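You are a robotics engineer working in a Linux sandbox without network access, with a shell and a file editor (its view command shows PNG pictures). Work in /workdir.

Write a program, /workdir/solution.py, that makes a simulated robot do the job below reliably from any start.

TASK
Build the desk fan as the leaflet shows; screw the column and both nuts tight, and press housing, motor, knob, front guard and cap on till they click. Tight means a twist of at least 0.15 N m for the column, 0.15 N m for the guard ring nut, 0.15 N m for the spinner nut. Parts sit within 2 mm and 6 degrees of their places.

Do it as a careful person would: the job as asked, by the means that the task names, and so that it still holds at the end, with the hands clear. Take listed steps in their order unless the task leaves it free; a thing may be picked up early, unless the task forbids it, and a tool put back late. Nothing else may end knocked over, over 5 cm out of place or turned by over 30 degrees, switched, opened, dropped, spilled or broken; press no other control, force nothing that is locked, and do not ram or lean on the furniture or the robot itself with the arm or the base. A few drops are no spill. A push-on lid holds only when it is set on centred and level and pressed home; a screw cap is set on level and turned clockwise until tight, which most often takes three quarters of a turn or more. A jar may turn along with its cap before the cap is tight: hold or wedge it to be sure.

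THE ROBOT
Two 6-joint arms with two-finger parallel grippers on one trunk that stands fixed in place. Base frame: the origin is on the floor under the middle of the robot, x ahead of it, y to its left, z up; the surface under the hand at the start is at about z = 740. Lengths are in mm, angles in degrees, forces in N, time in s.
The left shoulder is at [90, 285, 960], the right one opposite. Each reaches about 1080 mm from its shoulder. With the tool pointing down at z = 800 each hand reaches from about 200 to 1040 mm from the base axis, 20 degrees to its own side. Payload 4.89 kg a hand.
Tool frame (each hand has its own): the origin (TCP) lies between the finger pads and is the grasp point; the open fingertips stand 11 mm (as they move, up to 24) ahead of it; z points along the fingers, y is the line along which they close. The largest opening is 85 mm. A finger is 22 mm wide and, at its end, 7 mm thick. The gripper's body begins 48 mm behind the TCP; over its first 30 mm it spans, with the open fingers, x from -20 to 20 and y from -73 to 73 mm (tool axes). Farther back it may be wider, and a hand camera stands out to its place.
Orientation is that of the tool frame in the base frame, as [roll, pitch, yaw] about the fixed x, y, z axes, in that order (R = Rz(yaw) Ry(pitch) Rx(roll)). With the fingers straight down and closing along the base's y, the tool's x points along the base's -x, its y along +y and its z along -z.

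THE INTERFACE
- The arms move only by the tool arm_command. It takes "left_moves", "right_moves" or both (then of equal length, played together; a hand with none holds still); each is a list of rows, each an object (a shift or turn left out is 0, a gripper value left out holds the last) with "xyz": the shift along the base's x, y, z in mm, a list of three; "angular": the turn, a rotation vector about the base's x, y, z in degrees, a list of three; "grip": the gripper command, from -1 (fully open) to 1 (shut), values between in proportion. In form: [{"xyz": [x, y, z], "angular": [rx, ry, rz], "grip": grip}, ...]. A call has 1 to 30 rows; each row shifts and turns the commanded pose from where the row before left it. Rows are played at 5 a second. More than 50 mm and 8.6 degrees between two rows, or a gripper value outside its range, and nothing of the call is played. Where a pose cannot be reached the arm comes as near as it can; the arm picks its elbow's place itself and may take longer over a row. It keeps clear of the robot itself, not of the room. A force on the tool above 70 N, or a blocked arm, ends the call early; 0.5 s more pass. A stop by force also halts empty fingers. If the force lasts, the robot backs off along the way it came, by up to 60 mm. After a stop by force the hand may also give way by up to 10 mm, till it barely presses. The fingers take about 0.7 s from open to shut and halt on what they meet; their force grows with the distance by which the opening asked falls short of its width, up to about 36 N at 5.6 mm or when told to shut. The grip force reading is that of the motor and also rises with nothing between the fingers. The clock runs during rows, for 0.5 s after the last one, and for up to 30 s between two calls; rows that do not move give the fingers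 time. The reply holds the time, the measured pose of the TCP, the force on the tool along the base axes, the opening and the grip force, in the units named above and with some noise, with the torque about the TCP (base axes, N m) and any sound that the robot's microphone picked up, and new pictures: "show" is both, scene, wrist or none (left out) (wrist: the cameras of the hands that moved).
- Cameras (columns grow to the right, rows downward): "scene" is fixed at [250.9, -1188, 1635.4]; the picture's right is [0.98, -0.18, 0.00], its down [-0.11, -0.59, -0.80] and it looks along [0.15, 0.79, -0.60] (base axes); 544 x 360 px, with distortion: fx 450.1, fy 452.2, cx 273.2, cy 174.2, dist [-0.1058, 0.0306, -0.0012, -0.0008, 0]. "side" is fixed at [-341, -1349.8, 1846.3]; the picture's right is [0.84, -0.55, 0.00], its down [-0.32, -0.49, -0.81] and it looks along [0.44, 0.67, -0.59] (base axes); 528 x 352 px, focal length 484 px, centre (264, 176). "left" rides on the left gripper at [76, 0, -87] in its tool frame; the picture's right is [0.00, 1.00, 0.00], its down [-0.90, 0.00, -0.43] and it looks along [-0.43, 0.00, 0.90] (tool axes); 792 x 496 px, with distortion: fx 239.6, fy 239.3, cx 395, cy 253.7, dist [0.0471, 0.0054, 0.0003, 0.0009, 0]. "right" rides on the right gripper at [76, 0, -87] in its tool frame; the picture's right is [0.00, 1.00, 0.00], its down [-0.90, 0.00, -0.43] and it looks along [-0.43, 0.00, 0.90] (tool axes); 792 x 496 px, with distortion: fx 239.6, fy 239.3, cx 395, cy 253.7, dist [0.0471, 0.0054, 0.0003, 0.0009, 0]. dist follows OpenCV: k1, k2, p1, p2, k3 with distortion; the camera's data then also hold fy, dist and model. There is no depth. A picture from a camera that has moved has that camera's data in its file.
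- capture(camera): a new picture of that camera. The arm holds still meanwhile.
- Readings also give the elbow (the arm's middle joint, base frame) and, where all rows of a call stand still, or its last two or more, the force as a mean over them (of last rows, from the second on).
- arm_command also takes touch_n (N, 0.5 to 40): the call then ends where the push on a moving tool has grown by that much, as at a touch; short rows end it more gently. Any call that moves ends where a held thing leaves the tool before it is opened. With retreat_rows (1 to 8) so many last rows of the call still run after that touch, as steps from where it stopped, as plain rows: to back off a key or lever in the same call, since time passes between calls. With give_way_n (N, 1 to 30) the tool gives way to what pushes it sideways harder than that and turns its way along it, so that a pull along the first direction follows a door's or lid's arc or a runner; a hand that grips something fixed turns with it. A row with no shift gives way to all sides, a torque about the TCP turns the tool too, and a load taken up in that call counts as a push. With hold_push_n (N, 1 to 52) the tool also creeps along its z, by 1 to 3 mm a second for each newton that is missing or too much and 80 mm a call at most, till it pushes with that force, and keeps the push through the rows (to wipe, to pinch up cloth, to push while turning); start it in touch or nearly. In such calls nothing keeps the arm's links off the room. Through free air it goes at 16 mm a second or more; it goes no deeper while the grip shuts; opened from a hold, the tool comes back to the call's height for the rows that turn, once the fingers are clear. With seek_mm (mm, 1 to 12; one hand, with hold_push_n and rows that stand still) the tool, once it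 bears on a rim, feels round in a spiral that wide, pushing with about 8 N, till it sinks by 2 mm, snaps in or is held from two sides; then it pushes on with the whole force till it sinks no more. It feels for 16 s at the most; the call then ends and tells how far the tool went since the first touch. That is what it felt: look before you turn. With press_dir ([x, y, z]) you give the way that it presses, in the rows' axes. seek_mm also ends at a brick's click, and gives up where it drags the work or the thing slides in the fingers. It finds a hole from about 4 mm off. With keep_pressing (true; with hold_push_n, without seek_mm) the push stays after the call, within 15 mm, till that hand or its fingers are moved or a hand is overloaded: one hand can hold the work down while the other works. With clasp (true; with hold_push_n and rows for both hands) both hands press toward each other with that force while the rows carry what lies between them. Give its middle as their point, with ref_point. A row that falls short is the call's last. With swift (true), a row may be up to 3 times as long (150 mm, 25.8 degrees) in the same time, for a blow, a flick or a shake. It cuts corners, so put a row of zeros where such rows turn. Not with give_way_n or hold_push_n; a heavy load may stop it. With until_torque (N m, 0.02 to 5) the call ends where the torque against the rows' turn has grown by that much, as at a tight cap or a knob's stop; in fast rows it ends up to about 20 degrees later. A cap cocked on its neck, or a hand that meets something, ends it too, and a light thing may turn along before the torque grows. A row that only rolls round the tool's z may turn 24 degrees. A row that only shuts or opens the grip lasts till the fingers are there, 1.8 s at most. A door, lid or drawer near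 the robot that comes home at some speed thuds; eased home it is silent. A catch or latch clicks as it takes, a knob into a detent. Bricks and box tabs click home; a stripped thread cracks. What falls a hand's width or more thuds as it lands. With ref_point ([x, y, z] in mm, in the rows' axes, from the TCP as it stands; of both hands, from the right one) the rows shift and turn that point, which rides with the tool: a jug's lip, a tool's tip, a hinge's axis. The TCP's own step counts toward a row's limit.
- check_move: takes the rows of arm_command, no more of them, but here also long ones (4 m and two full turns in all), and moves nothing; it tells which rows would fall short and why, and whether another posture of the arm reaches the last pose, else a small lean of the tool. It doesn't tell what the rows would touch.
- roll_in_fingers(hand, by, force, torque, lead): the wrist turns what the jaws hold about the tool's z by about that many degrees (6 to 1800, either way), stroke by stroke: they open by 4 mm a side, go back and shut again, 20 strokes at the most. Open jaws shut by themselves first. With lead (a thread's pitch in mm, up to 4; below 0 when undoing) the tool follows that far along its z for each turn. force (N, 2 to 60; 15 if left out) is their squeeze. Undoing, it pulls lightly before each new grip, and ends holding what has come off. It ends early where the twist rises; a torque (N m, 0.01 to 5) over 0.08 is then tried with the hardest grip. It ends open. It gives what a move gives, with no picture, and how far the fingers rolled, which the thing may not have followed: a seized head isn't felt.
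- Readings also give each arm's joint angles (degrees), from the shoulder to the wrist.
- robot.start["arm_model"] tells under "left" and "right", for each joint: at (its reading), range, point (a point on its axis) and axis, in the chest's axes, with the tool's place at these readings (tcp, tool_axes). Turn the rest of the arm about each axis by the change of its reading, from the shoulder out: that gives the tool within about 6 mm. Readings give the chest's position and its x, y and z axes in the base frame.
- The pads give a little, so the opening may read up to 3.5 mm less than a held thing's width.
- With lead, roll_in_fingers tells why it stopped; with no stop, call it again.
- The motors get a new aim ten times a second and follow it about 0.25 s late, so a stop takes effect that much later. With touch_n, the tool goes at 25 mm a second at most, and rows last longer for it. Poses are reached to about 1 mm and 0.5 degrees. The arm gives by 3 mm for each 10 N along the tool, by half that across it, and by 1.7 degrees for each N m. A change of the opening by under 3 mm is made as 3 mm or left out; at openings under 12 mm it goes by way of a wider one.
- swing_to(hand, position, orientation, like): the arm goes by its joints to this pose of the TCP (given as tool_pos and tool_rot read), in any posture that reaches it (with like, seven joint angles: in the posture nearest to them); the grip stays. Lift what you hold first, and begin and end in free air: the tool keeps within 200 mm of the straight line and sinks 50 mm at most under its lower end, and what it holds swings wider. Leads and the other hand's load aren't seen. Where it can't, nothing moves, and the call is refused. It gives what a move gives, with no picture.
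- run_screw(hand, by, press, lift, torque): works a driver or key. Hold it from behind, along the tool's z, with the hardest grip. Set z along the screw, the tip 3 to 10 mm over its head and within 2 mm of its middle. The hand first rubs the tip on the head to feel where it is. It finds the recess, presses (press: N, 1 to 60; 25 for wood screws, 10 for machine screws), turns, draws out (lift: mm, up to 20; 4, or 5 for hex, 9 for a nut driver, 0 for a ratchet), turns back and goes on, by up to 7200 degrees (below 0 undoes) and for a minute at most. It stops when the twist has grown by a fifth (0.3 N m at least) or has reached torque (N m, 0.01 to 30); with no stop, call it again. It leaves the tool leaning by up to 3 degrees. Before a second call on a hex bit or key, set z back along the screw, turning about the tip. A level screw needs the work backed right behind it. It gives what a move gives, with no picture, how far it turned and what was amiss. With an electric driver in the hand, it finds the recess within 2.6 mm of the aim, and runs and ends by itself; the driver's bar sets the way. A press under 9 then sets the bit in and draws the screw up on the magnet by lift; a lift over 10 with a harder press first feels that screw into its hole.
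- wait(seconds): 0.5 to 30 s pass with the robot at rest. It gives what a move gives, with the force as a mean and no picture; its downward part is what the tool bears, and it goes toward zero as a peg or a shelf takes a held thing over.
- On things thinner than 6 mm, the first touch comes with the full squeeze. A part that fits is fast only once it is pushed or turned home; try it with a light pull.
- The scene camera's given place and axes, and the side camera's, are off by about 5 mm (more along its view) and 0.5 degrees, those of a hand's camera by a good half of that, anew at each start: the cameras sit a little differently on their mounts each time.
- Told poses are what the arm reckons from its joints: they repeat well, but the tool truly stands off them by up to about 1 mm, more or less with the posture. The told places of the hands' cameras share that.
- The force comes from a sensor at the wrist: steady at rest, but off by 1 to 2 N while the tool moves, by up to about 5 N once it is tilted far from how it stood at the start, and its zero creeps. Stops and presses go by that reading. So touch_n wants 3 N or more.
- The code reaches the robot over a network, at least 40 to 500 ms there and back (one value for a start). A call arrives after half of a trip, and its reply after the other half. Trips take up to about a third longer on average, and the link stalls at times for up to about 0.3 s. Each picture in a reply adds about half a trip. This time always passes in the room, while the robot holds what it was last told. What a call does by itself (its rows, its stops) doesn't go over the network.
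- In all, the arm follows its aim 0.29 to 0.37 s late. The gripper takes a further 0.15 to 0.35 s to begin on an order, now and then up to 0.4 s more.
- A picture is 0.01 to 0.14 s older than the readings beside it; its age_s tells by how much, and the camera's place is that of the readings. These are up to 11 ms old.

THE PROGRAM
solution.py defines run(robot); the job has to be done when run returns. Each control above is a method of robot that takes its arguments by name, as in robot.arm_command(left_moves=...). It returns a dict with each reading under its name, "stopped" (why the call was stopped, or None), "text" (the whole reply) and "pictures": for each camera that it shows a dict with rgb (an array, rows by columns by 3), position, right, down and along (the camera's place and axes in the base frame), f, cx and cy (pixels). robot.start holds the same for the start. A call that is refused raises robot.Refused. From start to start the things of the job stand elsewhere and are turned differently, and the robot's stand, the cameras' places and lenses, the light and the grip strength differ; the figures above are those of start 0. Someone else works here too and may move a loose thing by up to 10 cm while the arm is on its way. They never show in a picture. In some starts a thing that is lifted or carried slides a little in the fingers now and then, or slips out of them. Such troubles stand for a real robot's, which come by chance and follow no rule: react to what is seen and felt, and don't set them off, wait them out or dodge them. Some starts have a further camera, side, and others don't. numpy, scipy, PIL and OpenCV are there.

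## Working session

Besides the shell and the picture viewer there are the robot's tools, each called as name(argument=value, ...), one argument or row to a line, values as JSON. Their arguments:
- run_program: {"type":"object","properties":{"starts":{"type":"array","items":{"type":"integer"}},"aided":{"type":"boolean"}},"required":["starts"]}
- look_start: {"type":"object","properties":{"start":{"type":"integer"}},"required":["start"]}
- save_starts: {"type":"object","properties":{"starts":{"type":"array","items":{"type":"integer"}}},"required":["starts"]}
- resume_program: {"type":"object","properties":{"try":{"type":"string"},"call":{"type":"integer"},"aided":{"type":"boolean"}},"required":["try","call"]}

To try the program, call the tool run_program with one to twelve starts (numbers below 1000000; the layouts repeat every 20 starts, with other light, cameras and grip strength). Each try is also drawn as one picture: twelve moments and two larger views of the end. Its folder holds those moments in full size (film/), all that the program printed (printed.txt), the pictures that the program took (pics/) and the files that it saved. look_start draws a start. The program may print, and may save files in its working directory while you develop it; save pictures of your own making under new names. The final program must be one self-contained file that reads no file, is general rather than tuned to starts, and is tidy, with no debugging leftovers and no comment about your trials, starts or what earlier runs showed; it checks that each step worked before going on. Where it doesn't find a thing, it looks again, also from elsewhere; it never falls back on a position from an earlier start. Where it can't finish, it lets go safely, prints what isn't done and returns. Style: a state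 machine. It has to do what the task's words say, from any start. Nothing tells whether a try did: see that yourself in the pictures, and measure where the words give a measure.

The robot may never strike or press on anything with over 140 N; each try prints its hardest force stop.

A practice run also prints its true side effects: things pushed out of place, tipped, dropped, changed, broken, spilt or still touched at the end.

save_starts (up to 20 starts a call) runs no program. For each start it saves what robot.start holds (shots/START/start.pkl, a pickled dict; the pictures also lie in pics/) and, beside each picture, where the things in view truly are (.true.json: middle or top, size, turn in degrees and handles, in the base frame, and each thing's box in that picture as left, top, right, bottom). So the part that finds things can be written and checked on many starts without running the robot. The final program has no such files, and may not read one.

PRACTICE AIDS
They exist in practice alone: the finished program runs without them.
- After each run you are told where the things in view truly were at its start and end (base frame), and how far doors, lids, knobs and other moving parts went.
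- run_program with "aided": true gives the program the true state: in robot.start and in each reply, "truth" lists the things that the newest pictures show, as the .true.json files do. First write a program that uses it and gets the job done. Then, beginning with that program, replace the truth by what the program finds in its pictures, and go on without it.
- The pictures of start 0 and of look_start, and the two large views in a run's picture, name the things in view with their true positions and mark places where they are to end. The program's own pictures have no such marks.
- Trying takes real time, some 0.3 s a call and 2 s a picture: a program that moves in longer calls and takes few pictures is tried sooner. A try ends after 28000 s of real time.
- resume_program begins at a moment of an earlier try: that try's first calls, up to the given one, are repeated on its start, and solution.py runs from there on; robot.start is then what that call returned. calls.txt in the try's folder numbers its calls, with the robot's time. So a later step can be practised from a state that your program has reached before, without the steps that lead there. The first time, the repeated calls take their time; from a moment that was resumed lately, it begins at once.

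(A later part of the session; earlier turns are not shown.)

```bash
cd /workdir; cat > /tmp/ov.py <<'E'
import pickle,json,glob,numpy as np,cv2
for s in range(20):
    d=pickle.load(open(f'shots/{s}/start.pkl','rb'))
    th={}
    for c in ['scene','side','left','right']:
        try: t=json.load(open(f'shots/{s}/pics/000_{c}.true.json'))['things']
        except: continue
        for x in t: th[(x['name'],tuple(x['centre']))]=x
    print('=====',s,d['left_tool_pos'],d['right_tool_pos'],d['chest position'],list(d['pictures']), d['pictures']['scene']['position'], d['pictures']['left']['rgb'].shape,d['pictures']['left']['f'])
    for k in sorted(th): 
        x=th[k]; print('  ',x['name'],x['centre'],x['size'],x['yaw'],x['tilt'],x['foot_top_z'],{a:b for a,b in x.items() if a not in('name','centre','size','yaw','tilt','foot_top_z','box')} or '')
ims=[cv2.imread(f'shots/{s}/pics/000_scene.png') for s in range(20)]
print([i.shape for i in ims])
ims=[cv2.resize(i,(544,360)) for i in ims]
for k in range(0,20,9):
    sub=ims[k:k+9]; sub+= [sub[0]*0]*(9-len(sub))
    cv2.imwrite(f'/tmp/ov{k}.png',np.vstack([np.hstack(sub[i:i+3]) for i in range(0,9,3)]))
E
python3 /tmp/ov.py
```

```text
===== 0 [663.6, 416.0, 1054.0] [656.8, -251.3, 1056.3] [0.0, 0.0, 959.9] ['scene', 'right', 'left', 'side'] [  250.9 -1188.   1635.4] (496, 792, 3) 239.6
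   ballast weight [302.0, 280.0, 751.0] [16.0, 56.0, 22.0] 162.0 0 [740.0, 762.0] 
   ballast weight [339.0, -62.0, 751.0] [16.0, 56.0, 22.0] 157.0 0 [740.0, 762.0] 
   base cover [432.0, 127.0, 755.0] [124.0, 124.0, 30.0] 163.0 0 [740.0, 770.0] 
   battery pack [628.0, 326.0, 751.0] [34.0, 20.0, 22.0] -106.0 0 [740.0, 762.0] 
   column [327.0, 384.0, 754.0] [28.0, 28.0, 66.0] 167.0 90 [740.0, 768.0] 
   desk fan base [450.0, -33.0, 769.0] [124.0, 124.0, 58.0] -89.0 0 [740.0, 798.0] 
   desk fan motor [281.0, -158.0, 754.0] [28.0, 28.0, 76.0] 111.0 90 [740.0, 768.0] 
   front guard [510.0, -405.0, 767.0] [149.0, 149.0, 54.0] -61.0 0 [740.0, 794.0] 
   guard ring nut [343.0, -291.0, 746.0] [49.0, 49.0, 13.0] -89.0 0 [740.0, 753.0] 
   hub cap [582.0, -58.0, 747.0] [44.0, 44.0, 13.0] -85.0 0 [740.0, 753.0] 
   motor housing [370.0, -206.0, 770.0] [56.0, 56.0, 60.0] -90.0 0 [740.0, 800.0] 
   propeller [522.0, -201.0, 752.0] [114.0, 112.0, 24.0] 94.0 0 [740.0, 764.0] 
   rear guard [502.0, 337.0, 760.0] [148.0, 148.0, 40.0] -94.0 0 [740.0, 780.0] 
   speed knob [560.0, 62.0, 747.0] [22.0, 22.0, 15.0] -107.0 0 [740.0, 755.0] 
   speed switch [350.0, 250.0, 759.0] [20.0, 20.0, 39.0] -135.0 0 [740.0, 779.0] 
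   spinner nut [303.0, -401.0, 749.0] [26.0, 26.0, 18.0] -116.0 0 [740.0, 758.0] 
===== 1 [650.5, 385.3, 1063.7] [630.0, -206.4, 1078.4] [-0.1, -0.0, 960.0] ['scene', 'right', 'left', 'side'] [ 263.4  435.1 1668.5] (496, 792, 3) 239.6
   ballast weight [642.0, 143.0, 751.0] [16.0, 56.0, 22.0] 68.0 0 [740.0, 762.0] 
   ballast weight [764.0, -129.0, 751.0] [16.0, 56.0, 22.0] 37.0 0 [740.0, 762.0] 
   base cover [803.0, 183.0, 755.0] [124.0, 124.0, 30.0] -94.0 0 [740.0, 770.0] 
   battery pack [678.0, 192.0, 751.0] [34.0, 20.0, 22.0] 8.0 0 [740.0, 762.0] 
   column [637.0, 376.0, 773.0] [28.0, 28.0, 66.0] -112.0 0 [740.0, 806.0] 
   desk fan base [701.0, 28.0, 769.0] [124.0, 124.0, 58.0] -95.0 0 [740.0, 798.0] 
   desk fan motor [598.0, -94.0, 778.0] [28.0, 28.0, 76.0] -62.0 0 [740.0, 816.0] 
   front guard [782.0, -297.0, 767.0] [149.0, 149.0, 54.0] -87.0 0 [740.0, 794.0] 
   guard ring nut [604.0, -258.0, 746.0] [49.0, 49.0, 13.0] -97.0 0 [740.0, 753.0] 
   hub cap [902.0, -31.0, 747.0] [44.0, 44.0, 13.0] -93.0 0 [740.0, 753.0] 
   motor housing [675.0, -122.0, 770.0] [56.0, 56.0, 60.0] -69.0 0 [740.0, 800.0] 
   propeller [870.0, -145.0, 752.0] [114.0, 112.0, 24.0] 180.0 0 [740.0, 764.0] 
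   rear guard [843.0, 384.0, 760.0] [148.0, 148.0, 40.0] -101.0 0 [740.0, 780.0] 
   speed knob [915.0, 58.0, 747.0] [22.0, 22.0, 15.0] -88.0 0 [740.0, 755.0] 
   speed switch [901.0, 126.0, 759.0] [20.0, 20.0, 39.0] -167.0 0 [740.0, 779.0] 
   spinner nut [641.0, -328.0, 749.0] [26.0, 26.0, 18.0] -133.0 0 [740.0, 758.0] 
===== 2 [682.1, 332.3, 1026.5] [690.7, -297.8, 982.3] [0.0, -0.0, 959.9] ['scene', 'right', 'left', 'side'] [ 948.4 -970.4 1771.4] (496, 792, 3) 239.6
   ballast weight [559.0, 289.0, 751.0] [16.0, 56.0, 22.0] 79.0 0 [740.0, 762.0] 
   ballast weight [590.0, 101.0, 751.0] [16.0, 56.0, 22.0] 131.0 0 [740.0, 762.0] 
   base cover [706.0, 144.0, 755.0] [124.0, 124.0, 30.0] -89.0 0 [740.0, 770.0] 
   battery pack [666.0, 387.0, 751.0] [34.0, 20.0, 22.0] -70.0 0 [740.0, 762.0] 
   column [642.0, 300.0, 754.0] [28.0, 28.0, 66.0] 143.0 90 [740.0, 768.0] 
   desk fan base [649.0, -10.0, 769.0] [124.0, 124.0, 58.0] -82.0 0 [740.0, 798.0] 
   desk fan motor [472.0, -223.0, 778.0] [28.0, 28.0, 76.0] -60.0 0 [740.0, 816.0] 
   front guard [708.0, -386.0, 767.0] [149.0, 149.0, 54.0] -113.0 0 [740.0, 794.0] 
   guard ring nut [534.0, -328.0, 746.0] [49.0, 49.0, 13.0] -101.0 0 [740.0, 753.0] 
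   hub cap [769.0, -61.0, 747.0] [44.0, 44.0, 13.0] -86.0 0 [740.0, 753.0] 
   motor housing [525.0, -88.0, 770.0] [56.0, 56.0, 60.0] -67.0 0 [740.0, 800.0] 
   propeller [672.0, -194.0, 752.0] [114.0, 112.0, 24.0] 122.0 0 [740.0, 764.0] 
   rear guard [785.0, 332.0, 760.0] [148.0, 148.0, 40.0] -95.0 0 [740.0, 780.0] 
   speed knob [759.0, 33.0, 747.0] [22.0, 22.0, 15.0] -86.0 0 [740.0, 755.0] 
   speed switch [525.0, 67.0, 759.0] [20.0, 20.0, 39.0] 105.0 0 [740.0, 779.0] 
   spinner nut [547.0, -398.0, 749.0] [26.0, 26.0, 18.0] -75.0 0 [740.0, 758.0] 
===== 3 [681.0, 319.4, 1008.9] [615.8, -245.2, 1032.6] [0.0, 0.0, 960.0] ['scene', 'right', 'left', 'side'] [  16.6 -668.8 1477.7] (496, 792, 3) 239.6
   ballast weight [491.0, 219.0, 751.0] [16.0, 56.0, 22.0] -168.0 0 [740.0, 762.0] 
   ballast weight [635.0, 438.0, 751.0] [16.0, 56.0, 22.0] 157.0 0 [740.0, 762.0] 
   base cover [724.0, 126.0, 755.0] [124.0, 124.0, 30.0] 175.0 0 [740.0, 770.0] 
   battery pack [678.0, 324.0, 751.0] [34.0, 20.0, 22.0] -150.0 0 [740.0, 762.0] 
   column [495.0, 374.0, 754.0] [28.0, 28.0, 66.0] 150.0 90 [740.0, 768.0] 
   desk fan base [549.0, 34.0, 769.0] [124.0, 124.0, 58.0] -14.0 0 [740.0, 798.0] 
   desk fan motor [482.0, -163.0, 778.0] [28.0, 28.0, 76.0] -53.0 0 [740.0, 816.0] 
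   front guard [718.0, -402.0, 767.0] [149.0, 149.0, 54.0] -117.0 0 [740.0, 794.0] 
   guard ring nut [489.0, -327.0, 746.0] [49.0, 49.0, 13.0] -151.0 0 [740.0, 753.0] 
   hub cap [699.0, 18.0, 747.0] [44.0, 44.0, 13.0] -94.0 0 [740.0, 753.0] 
   motor housing [566.0, -141.0, 770.0] [56.0, 56.0, 60.0] -84.0 0 [740.0, 800.0] 
   propeller [743.0, -171.0, 752.0] [114.0, 112.0, 24.0] -31.0 0 [740.0, 764.0] 
   rear guard [795.0, 337.0, 760.0] [148.0, 148.0, 40.0] -94.0 0 [740.0, 780.0] 
   speed knob [768.0, -14.0, 747.0] [22.0, 22.0, 15.0] -102.0 0 [740.0, 755.0] 
   speed switch [542.0, 235.0, 759.0] [20.0, 20.0, 39.0] -21.0 0 [740.0, 779.0] 
   spinner nut [518.0, -421.0, 749.0] [26.0, 26.0, 18.0] -117.0 0 [740.0, 758.0] 
===== 4 [562.4, 339.7, 1043.2] [654.3, -286.6, 1006.9] [0.1, -0.1, 960.0] ['scene', 'right', 'left', 'side'] [  861.7 -1171.8  2209.9] (496, 792, 3) 239.6
   ballast weight [474.0, 297.0, 751.0] [16.0, 56.0, 22.0] 77.0 0 [740.0, 762.0] 
   ballast weight [530.0, 120.0, 751.0] [16.0, 56.0, 22.0] 151.0 0 [740.0, 762.0] 
   base cover [686.0, 142.0, 755.0] [124.0, 124.0, 30.0] -98.0 0 [740.0, 770.0] 
   battery pack [604.0, 383.0, 751.0] [34.0, 20.0, 22.0] 21.0 0 [740.0, 762.0] 
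   column [544.0, 350.0, 754.0] [28.0, 28.0, 66.0] -96.0 90 [740.0, 768.0] 
   desk fan base [637.0, -18.0, 769.0] [124.0, 124.0, 58.0] -91.0 0 [740.0, 798.0] 
   desk fan motor [644.0, -216.0, 778.0] [28.0, 28.0, 76.0] -111.0 0 [740.0, 816.0] 
   front guard [774.0, -370.0, 767.0] [149.0, 149.0, 54.0] -147.0 0 [740.0, 794.0] 
   guard ring nut [557.0, -288.0, 746.0] [49.0, 49.0, 13.0] -74.0 0 [740.0, 753.0] 
   hub cap [799.0, -33.0, 747.0] [44.0, 44.0, 13.0] -80.0 0 [740.0, 753.0] 
   motor housing [523.0, -150.0, 770.0] [56.0, 56.0, 60.0] -142.0 0 [740.0, 800.0] 
   propeller [750.0, -171.0, 752.0] [114.0, 112.0, 24.0] 162.0 0 [740.0, 764.0] 
   rear guard [739.0, 364.0, 760.0] [148.0, 148.0, 40.0] -71.0 0 [740.0, 780.0] 
   speed knob [738.0, -31.0, 747.0] [22.0, 22.0, 15.0] -96.0 0 [740.0, 755.0] 
   speed switch [539.0, 29.0, 759.0] [20.0, 20.0, 39.0] 152.0 0 [740.0, 779.0] 
   spinner nut [476.0, -292.0, 749.0] [26.0, 26.0, 18.0] -121.0 0 [740.0, 758.0] 
===== 5 [518.4, 213.4, 1064.1] [570.3, -270.9, 1064.2] [-0.1, 0.1, 960.1] ['scene', 'right', 'left', 'side'] [ 826.9 -560.1 1731.8] (496, 792, 3) 239.6
   ballast weight [667.0, 170.0, 751.0] [16.0, 56.0, 22.0] 15.0 0 [740.0, 762.0] 
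   ballast weight [746.0, 101.0, 751.0] [16.0, 56.0, 22.0] -128.0 0 [740.0, 762.0] 
   base cover [853.0, 151.0, 755.0] [124.0, 124.0, 30.0] 0.0 0 [740.0, 770.0] 
   battery pack [607.0, 205.0, 751.0] [34.0, 20.0, 22.0] -136.0 0 [740.0, 762.0] 
   column [677.0, 356.0, 754.0] [28.0, 28.0, 66.0] 53.0 90 [740.0, 768.0] 
   desk fan base [584.0, 37.0, 769.0] [124.0, 124.0, 58.0] 31.0 0 [740.0, 798.0] 
   desk fan motor [644.0, -246.0, 754.0] [28.0, 28.0, 76.0] -34.0 90 [740.0, 768.0] 
   front guard [804.0, -404.0, 767.0] [149.0, 149.0, 54.0] -82.0 0 [740.0, 794.0] 
   guard ring nut [659.0, -329.0, 746.0] [49.0, 49.0, 13.0] -38.0 0 [740.0, 753.0] 
   hub cap [786.0, 7.0, 747.0] [44.0, 44.0, 13.0] -101.0 0 [740.0, 753.0] 
   motor housing [655.0, -104.0, 770.0] [56.0, 56.0, 60.0] -161.0 0 [740.0, 800.0] 
   propeller [836.0, -181.0, 752.0] [114.0, 112.0, 24.0] -160.0 0 [740.0, 764.0] 
   rear guard [822.0, 364.0, 760.0] [148.0, 148.0, 40.0] -106.0 0 [740.0, 780.0] 
   speed knob [734.0, -72.0, 747.0] [22.0, 22.0, 15.0] -54.0 0 [740.0, 755.0] 
   speed switch [783.0, -79.0, 759.0] [20.0, 20.0, 39.0] -25.0 0 [740.0, 779.0] 
   spinner nut [787.0, -287.0, 749.0] [26.0, 26.0, 18.0] -80.0 0 [740.0, 758.0] 
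===== 6 [520.9, 206.8, 1073.5] [686.0, -225.4, 1024.0] [-0.1, 0.1, 960.1] ['scene', 'right', 'left', 'side'] [-108.7 -871.5 1569.3] (496, 792, 3) 239.6
   ballast weight [573.0, -5.0, 751.0] [16.0, 56.0, 22.0] 53.0 0 [740.0, 762.0] 
   ballast weight [643.0, 144.0, 751.0] [16.0, 56.0, 22.0] 36.0 0 [740.0, 762.0] 
   base cover [813.0, 152.0, 755.0] [124.0, 124.0, 30.0] -71.0 0 [740.0, 770.0] 
   battery pack [666.0, 69.0, 751.0] [34.0, 20.0, 22.0] -4.0 0 [740.0, 762.0] 
   column [626.0, 235.0, 773.0] [28.0, 28.0, 66.0] -50.0 0 [740.0, 806.0] 
   desk fan base [718.0, -30.0, 769.0] [124.0, 124.0, 58.0] -86.0 0 [740.0, 798.0] 
   desk fan motor [576.0, -218.0, 754.0] [28.0, 28.0, 76.0] -69.0 90 [740.0, 768.0] 
   front guard [834.0, -391.0, 767.0] [149.0, 149.0, 54.0] -95.0 0 [740.0, 794.0] 
   guard ring nut [650.0, -258.0, 746.0] [49.0, 49.0, 13.0] -115.0 0 [740.0, 753.0] 
   hub cap [836.0, -101.0, 747.0] [44.0, 44.0, 13.0] -68.0 0 [740.0, 753.0] 
   motor housing [598.0, -82.0, 770.0] [56.0, 56.0, 60.0] -108.0 0 [740.0, 800.0] 
   propeller [816.0, -213.0, 752.0] [114.0, 112.0, 24.0] 98.0 0 [740.0, 764.0] 
   rear guard [818.0, 344.0, 760.0] [148.0, 148.0, 40.0] -86.0 0 [740.0, 780.0] 
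   speed knob [866.0, -12.0, 747.0] [22.0, 22.0, 15.0] -53.0 0 [740.0, 755.0] 
   speed switch [636.0, 301.0, 759.0] [20.0, 20.0, 39.0] -144.0 0 [740.0, 779.0] 
   spinner nut [653.0, -362.0, 749.0] [26.0, 26.0, 18.0] -68.0 0 [740.0, 758.0] 
===== 7 [640.7, 303.3, 1072.6] [544.9, -131.2, 1061.0] [-0.1, -0.1, 960.0] ['scene', 'right', 'left', 'side'] [ 365.7 -747.3 1529.4] (496, 792, 3) 239.6
   ballast weight [599.0, 411.0, 751.0] [16.0, 56.0, 22.0] 179.0 0 [740.0, 762.0] 
   ballast weight [609.0, 305.0, 751.0] [16.0, 56.0, 22.0] 65.0 0 [740.0, 762.0] 
   base cover [821.0, 109.0, 755.0] [124.0, 124.0, 30.0] -90.0 0 [740.0, 770.0] 
   battery pack [824.0, 428.0, 751.0] [34.0, 20.0, 22.0] 111.0 0 [740.0, 762.0] 
   column [678.0, 398.0, 754.0] [28.0, 28.0, 66.0] 177.0 90 [740.0, 768.0] 
   desk fan base [607.0, 19.0, 769.0] [124.0, 124.0, 58.0] -130.0 0 [740.0, 798.0] 
   desk fan motor [621.0, -249.0, 778.0] [28.0, 28.0, 76.0] -115.0 0 [740.0, 816.0] 
   front guard [879.0, -358.0, 767.0] [149.0, 149.0, 54.0] -71.0 0 [740.0, 794.0] 
   guard ring nut [683.0, -263.0, 746.0] [49.0, 49.0, 13.0] -90.0 0 [740.0, 753.0] 
   hub cap [759.0, -82.0, 747.0] [44.0, 44.0, 13.0] 38.0 0 [740.0, 753.0] 
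   motor housing [635.0, -117.0, 770.0] [56.0, 56.0, 60.0] -102.0 0 [740.0, 800.0] 
   propeller [789.0, -189.0, 752.0] [114.0, 112.0, 24.0] -178.0 0 [740.0, 764.0] 
   rear guard [814.0, 311.0, 760.0] [148.0, 148.0, 40.0] -90.0 0 [740.0, 780.0] 
   speed knob [872.0, 10.0, 747.0] [22.0, 22.0, 15.0] 2.0 0 [740.0, 755.0] 
   speed switch [675.0, 137.0, 759.0] [20.0, 20.0, 39.0] 148.0 0 [740.0, 779.0] 
   spinner nut [642.0, -377.0, 749.0] [26.0, 26.0, 18.0] 138.0 0 [740.0, 758.0] 
===== 8 [562.3, 265.2, 1009.1] [626.9, -166.0, 1025.4] [0.1, -0.1, 960.1] ['scene', 'right', 'left', 'side'] [ 508.6 -743.2 1443. ] (496, 792, 3) 239.6
   ballast weight [628.0, 190.0, 751.0] [16.0, 56.0, 22.0] -100.0 0 [740.0, 762.0] 
   ballast weight [640.0, 138.0, 751.0] [16.0, 56.0, 22.0] -94.0 0 [740.0, 762.0] 
   base cover [810.0, 196.0, 755.0] [124.0, 124.0, 30.0] -97.0 0 [740.0, 770.0] 
   battery pack [651.0, 338.0, 751.0] [34.0, 20.0, 22.0] 93.0 0 [740.0, 762.0] 
   column [652.0, 399.0, 773.0] [28.0, 28.0, 66.0] -91.0 0 [740.0, 806.0] 
   desk fan base [745.0, 35.0, 769.0] [124.0, 124.0, 58.0] -90.0 0 [740.0, 798.0] 
   desk fan motor [688.0, -166.0, 778.0] [28.0, 28.0, 76.0] -90.0 0 [740.0, 816.0] 
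   front guard [802.0, -322.0, 767.0] [149.0, 149.0, 54.0] -78.0 0 [740.0, 794.0] 
   guard ring nut [661.0, -261.0, 746.0] [49.0, 49.0, 13.0] -66.0 0 [740.0, 753.0] 
   hub cap [870.0, -7.0, 747.0] [44.0, 44.0, 13.0] -142.0 0 [740.0, 753.0] 
   motor housing [621.0, 26.0, 770.0] [56.0, 56.0, 60.0] 116.0 0 [740.0, 800.0] 
   propeller [832.0, -143.0, 752.0] [114.0, 112.0, 24.0] 117.0 0 [740.0, 764.0] 
   rear guard [789.0, 388.0, 760.0] [148.0, 148.0, 40.0] 177.0 0 [740.0, 780.0] 
   speed knob [845.0, 64.0, 747.0] [22.0, 22.0, 15.0] -97.0 0 [740.0, 755.0] 
   speed switch [567.0, 149.0, 759.0] [20.0, 20.0, 39.0] -32.0 0 [740.0, 779.0] 
   spinner nut [600.0, -350.0, 749.0] [26.0, 26.0, 18.0] -61.0 0 [740.0, 758.0] 
===== 9 [700.8, 400.2, 1045.3] [597.5, -168.0, 1009.0] [0.0, -0.1, 960.1] ['scene', 'right', 'left', 'side'] [ 177.7 -726.8 1447.5] (496, 792, 3) 239.6
   ballast weight [722.0, -59.0, 751.0] [16.0, 56.0, 22.0] 14.0 0 [740.0, 762.0] 
   ballast weight [753.0, 2.0, 751.0] [16.0, 56.0, 22.0] -90.0 0 [740.0, 762.0] 
   base cover [828.0, 127.0, 755.0] [124.0, 124.0, 30.0] 66.0 0 [740.0, 770.0] 
   battery pack [640.0, 176.0, 751.0] [34.0, 20.0, 22.0] -145.0 0 [740.0, 762.0] 
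   column [755.0, 371.0, 754.0] [28.0, 28.0, 66.0] -110.0 90 [740.0, 768.0] 
   desk fan base [580.0, 12.0, 769.0] [124.0, 124.0, 58.0] 155.0 0 [740.0, 798.0] 
   desk fan motor [654.0, -228.0, 754.0] [28.0, 28.0, 76.0] -151.0 90 [740.0, 768.0] 
   front guard [861.0, -372.0, 767.0] [149.0, 149.0, 54.0] -66.0 0 [740.0, 794.0] 
   guard ring nut [625.0, -310.0, 746.0] [49.0, 49.0, 13.0] -83.0 0 [740.0, 753.0] 
   hub cap [881.0, -73.0, 747.0] [44.0, 44.0, 13.0] 96.0 0 [740.0, 753.0] 
   motor housing [628.0, -131.0, 770.0] [56.0, 56.0, 60.0] -93.0 0 [740.0, 800.0] 
   propeller [850.0, -177.0, 752.0] [114.0, 112.0, 24.0] 10.0 0 [740.0, 764.0] 
   rear guard [895.0, 345.0, 760.0] [148.0, 148.0, 40.0] -73.0 0 [740.0, 780.0] 
   speed knob [895.0, -16.0, 747.0] [22.0, 22.0, 15.0] -155.0 0 [740.0, 755.0] 
   speed switch [690.0, 336.0, 759.0] [20.0, 20.0, 39.0] 14.0 0 [740.0, 779.0] 
   spinner nut [578.0, -248.0, 749.0] [26.0, 26.0, 18.0] -44.0 0 [740.0, 758.0] 
===== 10 [632.7, 257.4, 1078.9] [570.9, -231.7, 1001.5] [0.0, 0.0, 959.9] ['scene', 'right', 'left', 'side'] [ 882.  -803.8 1501.8] (496, 792, 3) 239.6
   ballast weight [587.0, 56.0, 751.0] [16.0, 56.0, 22.0] -63.0 0 [740.0, 762.0] 
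   ballast weight [685.0, 455.0, 751.0] [16.0, 56.0, 22.0] 62.0 0 [740.0, 762.0] 
   base cover [738.0, 151.0, 755.0] [124.0, 124.0, 30.0] -75.0 0 [740.0, 770.0] 
   battery pack [545.0, 131.0, 751.0] [34.0, 20.0, 22.0] -72.0 0 [740.0, 762.0] 
   column [616.0, 316.0, 754.0] [28.0, 28.0, 66.0] -171.0 90 [740.0, 768.0] 
   desk fan base [699.0, -8.0, 769.0] [124.0, 124.0, 58.0] -88.0 0 [740.0, 798.0] 
   desk fan motor [701.0, -128.0, 778.0] [28.0, 28.0, 76.0] -67.0 0 [740.0, 816.0] 
   front guard [808.0, -373.0, 767.0] [149.0, 149.0, 54.0] -53.0 0 [740.0, 794.0] 
   guard ring nut [609.0, -295.0, 746.0] [49.0, 49.0, 13.0] -180.0 0 [740.0, 753.0] 
   hub cap [841.0, -50.0, 747.0] [44.0, 44.0, 13.0] -85.0 0 [740.0, 753.0] 
   motor housing [628.0, -175.0, 770.0] [56.0, 56.0, 60.0] -137.0 0 [740.0, 800.0] 
   propeller [807.0, -169.0, 752.0] [114.0, 112.0, 24.0] -104.0 0 [740.0, 764.0] 
   rear guard [765.0, 320.0, 760.0] [148.0, 148.0, 40.0] -90.0 0 [740.0, 780.0] 
   speed knob [850.0, 13.0, 747.0] [22.0, 22.0, 15.0] -62.0 0 [740.0, 755.0] 
   speed switch [594.0, 385.0, 759.0] [20.0, 20.0, 39.0] -135.0 0 [740.0, 779.0] 
   spinner nut [592.0, -371.0, 749.0] [26.0, 26.0, 18.0] -76.0 0 [740.0, 758.0] 
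===== 11 [695.9, 279.0, 1013.1] [524.1, -198.4, 1000.0] [-0.0, -0.1, 960.2] ['scene', 'right', 'left', 'side'] [1074.2 -604.1 1573.7] (496, 792, 3) 239.6
   ballast weight [590.0, -32.0, 751.0] [16.0, 56.0, 22.0] 144.0 0 [740.0, 762.0] 
   ballast weight [927.0, 29.0, 751.0] [16.0, 56.0, 22.0] 47.0 0 [740.0, 762.0] 
   base cover [857.0, 147.0, 755.0] [124.0, 124.0, 30.0] -14.0 0 [740.0, 770.0] 
   battery pack [651.0, 337.0, 751.0] [34.0, 20.0, 22.0] -178.0 0 [740.0, 762.0] 
   column [596.0, 360.0, 773.0] [28.0, 28.0, 66.0] -58.0 0 [740.0, 806.0] 
   desk fan base [745.0, -30.0, 769.0] [124.0, 124.0, 58.0] 0.0 0 [740.0, 798.0] 
   desk fan motor [688.0, -237.0, 778.0] [28.0, 28.0, 76.0] -70.0 0 [740.0, 816.0] 
   front guard [787.0, -401.0, 767.0] [149.0, 149.0, 54.0] -83.0 0 [740.0, 794.0] 
   guard ring nut [646.0, -318.0, 746.0] [49.0, 49.0, 13.0] -122.0 0 [740.0, 753.0] 
   hub cap [905.0, -60.0, 747.0] [44.0, 44.0, 13.0] 20.0 0 [740.0, 753.0] 
   motor housing [625.0, -115.0, 770.0] [56.0, 56.0, 60.0] -78.0 0 [740.0, 800.0] 
   propeller [866.0, -177.0, 752.0] [114.0, 112.0, 24.0] -83.0 0 [740.0, 764.0] 
   rear guard [914.0, 323.0, 760.0] [148.0, 148.0, 40.0] 100.0 0 [740.0, 780.0] 
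   speed knob [841.0, 3.0, 747.0] [22.0, 22.0, 15.0] -91.0 0 [740.0, 755.0] 
   speed switch [732.0, 74.0, 759.0] [20.0, 20.0, 39.0] 159.0 0 [740.0, 779.0] 
   spinner nut [656.0, -415.0, 749.0] [26.0, 26.0, 18.0] -90.0 0 [740.0, 758.0] 
===== 12 [669.8, 393.9, 1079.6] [684.8, -278.4, 1033.0] [-0.1, -0.2, 960.0] ['scene', 'right', 'left', 'side'] [  807.9 -1083.3  1714.3] (496, 792, 3) 239.6
   ballast weight [517.0, 308.0, 751.0] [16.0, 56.0, 22.0] -73.0 0 [740.0, 762.0] 
   ballast weight [570.0, 209.0, 751.0] [16.0, 56.0, 22.0] 95.0 0 [740.0, 762.0] 
   base cover [762.0, 143.0, 755.0] [124.0, 124.0, 30.0] -168.0 0 [740.0, 770.0] 
   battery pack [621.0, 343.0, 751.0] [34.0, 20.0, 22.0] -75.0 0 [740.0, 762.0] 
   column [513.0, 376.0, 773.0] [28.0, 28.0, 66.0] -111.0 0 [740.0, 806.0] 
   desk fan base [598.0, 48.0, 769.0] [124.0, 124.0, 58.0] -3.0 0 [740.0, 798.0] 
   desk fan motor [534.0, -255.0, 778.0] [28.0, 28.0, 76.0] -109.0 0 [740.0, 816.0] 
   front guard [761.0, -381.0, 767.0] [149.0, 149.0, 54.0] -107.0 0 [740.0, 794.0] 
   guard ring nut [540.0, -337.0, 746.0] [49.0, 49.0, 13.0] -74.0 0 [740.0, 753.0] 
   hub cap [786.0, -62.0, 747.0] [44.0, 44.0, 13.0] 60.0 0 [740.0, 753.0] 
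   motor housing [538.0, -150.0, 770.0] [56.0, 56.0, 60.0] 95.0 0 [740.0, 800.0] 
   propeller [702.0, -192.0, 752.0] [114.0, 112.0, 24.0] 138.0 0 [740.0, 764.0] 
   rear guard [758.0, 357.0, 760.0] [148.0, 148.0, 40.0] -103.0 0 [740.0, 780.0] 
   speed knob [693.0, -1.0, 747.0] [22.0, 22.0, 15.0] -102.0 0 [740.0, 755.0] 
   speed switch [494.0, 79.0, 759.0] [20.0, 20.0, 39.0] 150.0 0 [740.0, 779.0] 
   spinner nut [459.0, -270.0, 749.0] [26.0, 26.0, 18.0] -99.0 0 [740.0, 758.0] 
===== 13 [506.6, 241.2, 1068.2] [714.2, -373.6, 1007.2] [-0.0, 0.1, 960.0] ['scene', 'right', 'left', 'side'] [ 897.5 -646.8 1598.8] (496, 792, 3) 239.6
   ballast weight [645.0, 453.0, 751.0] [16.0, 56.0, 22.0] 120.0 0 [740.0, 762.0] 
   ballast weight [798.0, 435.0, 751.0] [16.0, 56.0, 22.0] 118.0 0 [740.0, 762.0] 
   base cover [843.0, 139.0, 755.0] [124.0, 124.0, 30.0] 104.0 0 [740.0, 770.0] 
   battery pack [738.0, -110.0, 751.0] [34.0, 20.0, 22.0] -19.0 0 [740.0, 762.0] 
   column [579.0, 372.0, 773.0] [28.0, 28.0, 66.0] -100.0 0 [740.0, 806.0] 
   desk fan base [653.0, 106.0, 769.0] [124.0, 124.0, 58.0] -158.0 0 [740.0, 798.0] 
   desk fan motor [662.0, -244.0, 778.0] [28.0, 28.0, 76.0] -91.0 0 [740.0, 816.0] 
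   front guard [798.0, -381.0, 767.0] [149.0, 149.0, 54.0] -92.0 0 [740.0, 794.0] 
   guard ring nut [720.0, -254.0, 746.0] [49.0, 49.0, 13.0] -8.0 0 [740.0, 753.0] 
   hub cap [842.0, -103.0, 747.0] [44.0, 44.0, 13.0] -100.0 0 [740.0, 753.0] 
   motor housing [622.0, -38.0, 770.0] [56.0, 56.0, 60.0] -87.0 0 [740.0, 800.0] 
   propeller [835.0, -223.0, 752.0] [114.0, 112.0, 24.0] -86.0 0 [740.0, 764.0] 
   rear guard [786.0, 313.0, 760.0] [148.0, 148.0, 40.0] -88.0 0 [740.0, 780.0] 
   speed knob [836.0, -41.0, 747.0] [22.0, 22.0, 15.0] -56.0 0 [740.0, 755.0] 
   speed switch [598.0, 218.0, 759.0] [20.0, 20.0, 39.0] -43.0 0 [740.0, 779.0] 
   spinner nut [661.0, -430.0, 749.0] [26.0, 26.0, 18.0] -78.0 0 [740.0, 758.0] 
===== 14 [624.4, 340.6, 983.8] [530.0, -180.7, 1074.8] [0.1, 0.0, 960.1] ['scene', 'right', 'left', 'side'] [ 368.1 -831.6 1425.9] (496, 792, 3) 239.6
   ballast weight [472.0, 358.0, 751.0] [16.0, 56.0, 22.0] 160.0 0 [740.0, 762.0] 
   ballast weight [541.0, 136.0, 751.0] [16.0, 56.0, 22.0] 119.0 0 [740.0, 762.0] 
   base cover [667.0, 135.0, 755.0] [124.0, 124.0, 30.0] 156.0 0 [740.0, 770.0] 
   battery pack [484.0, 74.0, 751.0] [34.0, 20.0, 22.0] 31.0 0 [740.0, 762.0] 
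   column [603.0, 309.0, 754.0] [28.0, 28.0, 66.0] -175.0 90 [740.0, 768.0] 
   desk fan base [615.0, -38.0, 769.0] [124.0, 124.0, 58.0] -90.0 0 [740.0, 798.0] 
   desk fan motor [468.0, -158.0, 778.0] [28.0, 28.0, 76.0] -121.0 0 [740.0, 816.0] 
   front guard [746.0, -359.0, 767.0] [149.0, 149.0, 54.0] -82.0 0 [740.0, 794.0] 
   guard ring nut [515.0, -233.0, 746.0] [49.0, 49.0, 13.0] -86.0 0 [740.0, 753.0] 
   hub cap [719.0, 8.0, 747.0] [44.0, 44.0, 13.0] -81.0 0 [740.0, 753.0] 
   motor housing [479.0, -79.0, 770.0] [56.0, 56.0, 60.0] -76.0 0 [740.0, 800.0] 
   propeller [672.0, -186.0, 752.0] [114.0, 112.0, 24.0] -14.0 0 [740.0, 764.0] 
   rear guard [750.0, 331.0, 760.0] [148.0, 148.0, 40.0] -86.0 0 [740.0, 780.0] 
   speed knob [804.0, 61.0, 747.0] [22.0, 22.0, 15.0] -39.0 0 [740.0, 755.0] 
   speed switch [629.0, 253.0, 759.0] [20.0, 20.0, 39.0] -134.0 0 [740.0, 779.0] 
   spinner nut [546.0, -411.0, 749.0] [26.0, 26.0, 18.0] -125.0 0 [740.0, 758.0] 
===== 15 [609.9, 294.7, 1076.5] [673.0, -306.8, 1067.0] [-0.1, -0.1, 959.9] ['scene', 'right', 'left', 'side'] [ 206.  -796.6 1468.6] (496, 792, 3) 239.6
   ballast weight [284.0, 75.0, 751.0] [16.0, 56.0, 22.0] 154.0 0 [740.0, 762.0] 
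   ballast weight [405.0, 75.0, 751.0] [16.0, 56.0, 22.0] -11.0 0 [740.0, 762.0] 
   base cover [524.0, 123.0, 755.0] [124.0, 124.0, 30.0] -171.0 0 [740.0, 770.0] 
   battery pack [349.0, 214.0, 751.0] [34.0, 20.0, 22.0] 177.0 0 [740.0, 762.0] 
   column [387.0, 303.0, 754.0] [28.0, 28.0, 66.0] -160.0 90 [740.0, 768.0] 
   desk fan base [407.0, -36.0, 769.0] [124.0, 124.0, 58.0] -92.0 0 [740.0, 798.0] 
   desk fan motor [347.0, -208.0, 778.0] [28.0, 28.0, 76.0] -124.0 0 [740.0, 816.0] 
   front guard [491.0, -398.0, 767.0] [149.0, 149.0, 54.0] -81.0 0 [740.0, 794.0] 
   guard ring nut [333.0, -290.0, 746.0] [49.0, 49.0, 13.0] -95.0 0 [740.0, 753.0] 
   hub cap [572.0, -70.0, 747.0] [44.0, 44.0, 13.0] -93.0 0 [740.0, 753.0] 
   motor housing [279.0, -123.0, 770.0] [56.0, 56.0, 60.0] -75.0 0 [740.0, 800.0] 
   propeller [537.0, -196.0, 752.0] [114.0, 112.0, 24.0] 119.0 0 [740.0, 764.0] 
   rear guard [577.0, 323.0, 760.0] [148.0, 148.0, 40.0] -87.0 0 [740.0, 780.0] 
   speed knob [517.0, 13.0, 747.0] [22.0, 22.0, 15.0] -139.0 0 [740.0, 755.0] 
   speed switch [274.0, 362.0, 759.0] [20.0, 20.0, 39.0] -110.0 0 [740.0, 779.0] 
   spinner nut [309.0, -355.0, 749.0] [26.0, 26.0, 18.0] -83.0 0 [740.0, 758.0] 
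===== 16 [600.5, 387.1, 1017.3] [557.7, -59.7, 1018.0] [0.1, 0.0, 959.9] ['scene', 'right', 'left', 'side'] [ 779.5 -798.1 1965.5] (496, 792, 3) 239.6
   ballast weight [625.0, 369.0, 751.0] [16.0, 56.0, 22.0] -30.0 0 [740.0, 762.0] 
   ballast weight [716.0, 79.0, 751.0] [16.0, 56.0, 22.0] -129.0 0 [740.0, 762.0] 
   base cover [618.0, 258.0, 755.0] [124.0, 124.0, 30.0] 94.0 0 [740.0, 770.0] 
   battery pack [531.0, 388.0, 751.0] [34.0, 20.0, 22.0] 102.0 0 [740.0, 762.0] 
   column [615.0, 484.0, 754.0] [28.0, 28.0, 66.0] -173.0 90 [740.0, 768.0] 
   desk fan base [539.0, 90.0, 769.0] [124.0, 124.0, 58.0] 114.0 0 [740.0, 798.0] 
   desk fan motor [532.0, -44.0, 778.0] [28.0, 28.0, 76.0] -113.0 0 [740.0, 816.0] 
   front guard [827.0, -280.0, 767.0] [149.0, 149.0, 54.0] -117.0 0 [740.0, 794.0] 
   guard ring nut [555.0, -196.0, 746.0] [49.0, 49.0, 13.0] -63.0 0 [740.0, 753.0] 
   hub cap [732.0, 159.0, 747.0] [44.0, 44.0, 13.0] -80.0 0 [740.0, 753.0] 
   motor housing [648.0, -81.0, 770.0] [56.0, 56.0, 60.0] -63.0 0 [740.0, 800.0] 
   propeller [789.0, -80.0, 752.0] [114.0, 112.0, 24.0] -80.0 0 [740.0, 764.0] 
   rear guard [804.0, 451.0, 760.0] [148.0, 148.0, 40.0] -62.0 0 [740.0, 780.0] 
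   speed knob [854.0, 189.0, 747.0] [22.0, 22.0, 15.0] -30.0 0 [740.0, 755.0] 
   speed switch [802.0, 242.0, 759.0] [20.0, 20.0, 39.0] 154.0 0 [740.0, 779.0] 
   spinner nut [641.0, -283.0, 749.0] [26.0, 26.0, 18.0] -53.0 0 [740.0, 758.0] 
===== 17 [622.2, 323.7, 1055.8] [524.8, -195.9, 1079.7] [0.0, -0.1, 960.0] ['scene', 'right', 'left', 'side'] [ 190.9  401.5 1696.4] (496, 792, 3) 239.6
   ballast weight [532.0, -22.0, 751.0] [16.0, 56.0, 22.0] 90.0 0 [740.0, 762.0] 
   ballast weight [532.0, 199.0, 751.0] [16.0, 56.0, 22.0] -69.0 0 [740.0, 762.0] 
   base cover [741.0, 159.0, 755.0] [124.0, 124.0, 30.0] -91.0 0 [740.0, 770.0] 
   battery pack [544.0, 362.0, 751.0] [34.0, 20.0, 22.0] 47.0 0 [740.0, 762.0] 
   column [606.0, 358.0, 773.0] [28.0, 28.0, 66.0] -53.0 0 [740.0, 806.0] 
   desk fan base [675.0, -11.0, 769.0] [124.0, 124.0, 58.0] -77.0 0 [740.0, 798.0] 
   desk fan motor [591.0, -232.0, 754.0] [28.0, 28.0, 76.0] 138.0 90 [740.0, 768.0] 
   front guard [765.0, -364.0, 767.0] [149.0, 149.0, 54.0] -91.0 0 [740.0, 794.0] 
   guard ring nut [551.0, -331.0, 746.0] [49.0, 49.0, 13.0] -83.0 0 [740.0, 753.0] 
   hub cap [861.0, -24.0, 747.0] [44.0, 44.0, 13.0] -80.0 0 [740.0, 753.0] 
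   motor housing [540.0, -98.0, 770.0] [56.0, 56.0, 60.0] -113.0 0 [740.0, 800.0] 
   propeller [721.0, -178.0, 752.0] [114.0, 112.0, 24.0] -30.0 0 [740.0, 764.0] 
   rear guard [826.0, 354.0, 760.0] [148.0, 148.0, 40.0] -66.0 0 [740.0, 780.0] 
   speed knob [780.0, 38.0, 747.0] [22.0, 22.0, 15.0] 114.0 0 [740.0, 755.0] 
   speed switch [630.0, 301.0, 759.0] [20.0, 20.0, 39.0] -152.0 0 [740.0, 779.0] 
   spinner nut [601.0, -407.0, 749.0] [26.0, 26.0, 18.0] -114.0 0 [740.0, 758.0] 
===== 18 [495.7, 329.2, 1041.2] [679.3, -205.7, 1032.9] [-0.1, 0.0, 959.9] ['scene', 'right', 'left', 'side'] [ 971.9 -875.7 1868.9] (496, 792, 3) 239.6
   ballast weight [545.0, 201.0, 751.0] [16.0, 56.0, 22.0] -77.0 0 [740.0, 762.0] 
   ballast weight [579.0, 261.0, 751.0] [16.0, 56.0, 22.0] 21.0 0 [740.0, 762.0] 
   base cover [725.0, 129.0, 755.0] [124.0, 124.0, 30.0] -85.0 0 [740.0, 770.0] 
   battery pack [524.0, 267.0, 751.0] [34.0, 20.0, 22.0] 179.0 0 [740.0, 762.0] 
   column [550.0, 388.0, 754.0] [28.0, 28.0, 66.0] 81.0 90 [740.0, 768.0] 
   desk fan base [542.0, 57.0, 769.0] [124.0, 124.0, 58.0] -47.0 0 [740.0, 798.0] 
   desk fan motor [572.0, -222.0, 754.0] [28.0, 28.0, 76.0] -84.0 90 [740.0, 768.0] 
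   front guard [754.0, -369.0, 767.0] [149.0, 149.0, 54.0] -78.0 0 [740.0, 794.0] 
   guard ring nut [481.0, -246.0, 746.0] [49.0, 49.0, 13.0] -76.0 0 [740.0, 753.0] 
   hub cap [784.0, -23.0, 747.0] [44.0, 44.0, 13.0] -169.0 0 [740.0, 753.0] 
   motor housing [536.0, -90.0, 770.0] [56.0, 56.0, 60.0] 178.0 0 [740.0, 800.0] 
   propeller [704.0, -156.0, 752.0] [114.0, 112.0, 24.0] 101.0 0 [740.0, 764.0] 
   rear guard [731.0, 321.0, 760.0] [148.0, 148.0, 40.0] 5.0 0 [740.0, 780.0] 
   speed knob [712.0, -28.0, 747.0] [22.0, 22.0, 15.0] -101.0 0 [740.0, 755.0] 
   speed switch [603.0, 457.0, 759.0] [20.0, 20.0, 39.0] 26.0 0 [740.0, 779.0] 
   spinner nut [550.0, -324.0, 749.0] [26.0, 26.0, 18.0] 171.0 0 [740.0, 758.0] 
===== 19 [673.4, 317.9, 1040.6] [696.6, -283.1, 1000.5] [-0.1, 0.0, 960.0] ['scene', 'right', 'left', 'side'] [ 828.7 -536.4 1703.9] (496, 792, 3) 239.6
   ballast weight [503.0, 241.0, 751.0] [16.0, 56.0, 22.0] 5.0 0 [740.0, 762.0] 
   ballast weight [600.0, 234.0, 751.0] [16.0, 56.0, 22.0] 144.0 0 [740.0, 762.0] 
   base cover [739.0, 146.0, 755.0] [124.0, 124.0, 30.0] -67.0 0 [740.0, 770.0] 
   battery pack [629.0, 364.0, 751.0] [34.0, 20.0, 22.0] 109.0 0 [740.0, 762.0] 
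   column [560.0, 340.0, 754.0] [28.0, 28.0, 66.0] 19.0 90 [740.0, 768.0] 
   desk fan base [547.0, 24.0, 769.0] [124.0, 124.0, 58.0] 159.0 0 [740.0, 798.0] 
   desk fan motor [558.0, -244.0, 754.0] [28.0, 28.0, 76.0] 19.0 90 [740.0, 768.0] 
   front guard [699.0, -405.0, 767.0] [149.0, 149.0, 54.0] -85.0 0 [740.0, 794.0] 
   guard ring nut [566.0, -323.0, 746.0] [49.0, 49.0, 13.0] -95.0 0 [740.0, 753.0] 
   hub cap [744.0, -89.0, 747.0] [44.0, 44.0, 13.0] 94.0 0 [740.0, 753.0] 
   motor housing [526.0, -136.0, 770.0] [56.0, 56.0, 60.0] -71.0 0 [740.0, 800.0] 
   propeller [693.0, -226.0, 752.0] [114.0, 112.0, 24.0] -83.0 0 [740.0, 764.0] 
   rear guard [754.0, 361.0, 760.0] [148.0, 148.0, 40.0] -94.0 0 [740.0, 780.0] 
   speed knob [807.0, -1.0, 747.0] [22.0, 22.0, 15.0] -80.0 0 [740.0, 755.0] 
   speed switch [549.0, 229.0, 759.0] [20.0, 20.0, 39.0] 15.0 0 [740.0, 779.0] 
   spinner nut [556.0, -394.0, 749.0] [26.0, 26.0, 18.0] -80.0 0 [740.0, 758.0] 
[(360, 544, 3), (360, 544, 3), (360, 544, 3), (360, 544, 3), (360, 544, 3), (360, 544, 3), (360, 544, 3), (360, 544, 3), (360, 544, 3), (360, 544, 3), (360, 544, 3), (360, 544, 3), (360, 544, 3), (360, 544, 3), (360, 544, 3), (360, 544, 3), (360, 544, 3), (360, 544, 3), (360, 544, 3), (360, 544, 3)]
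```

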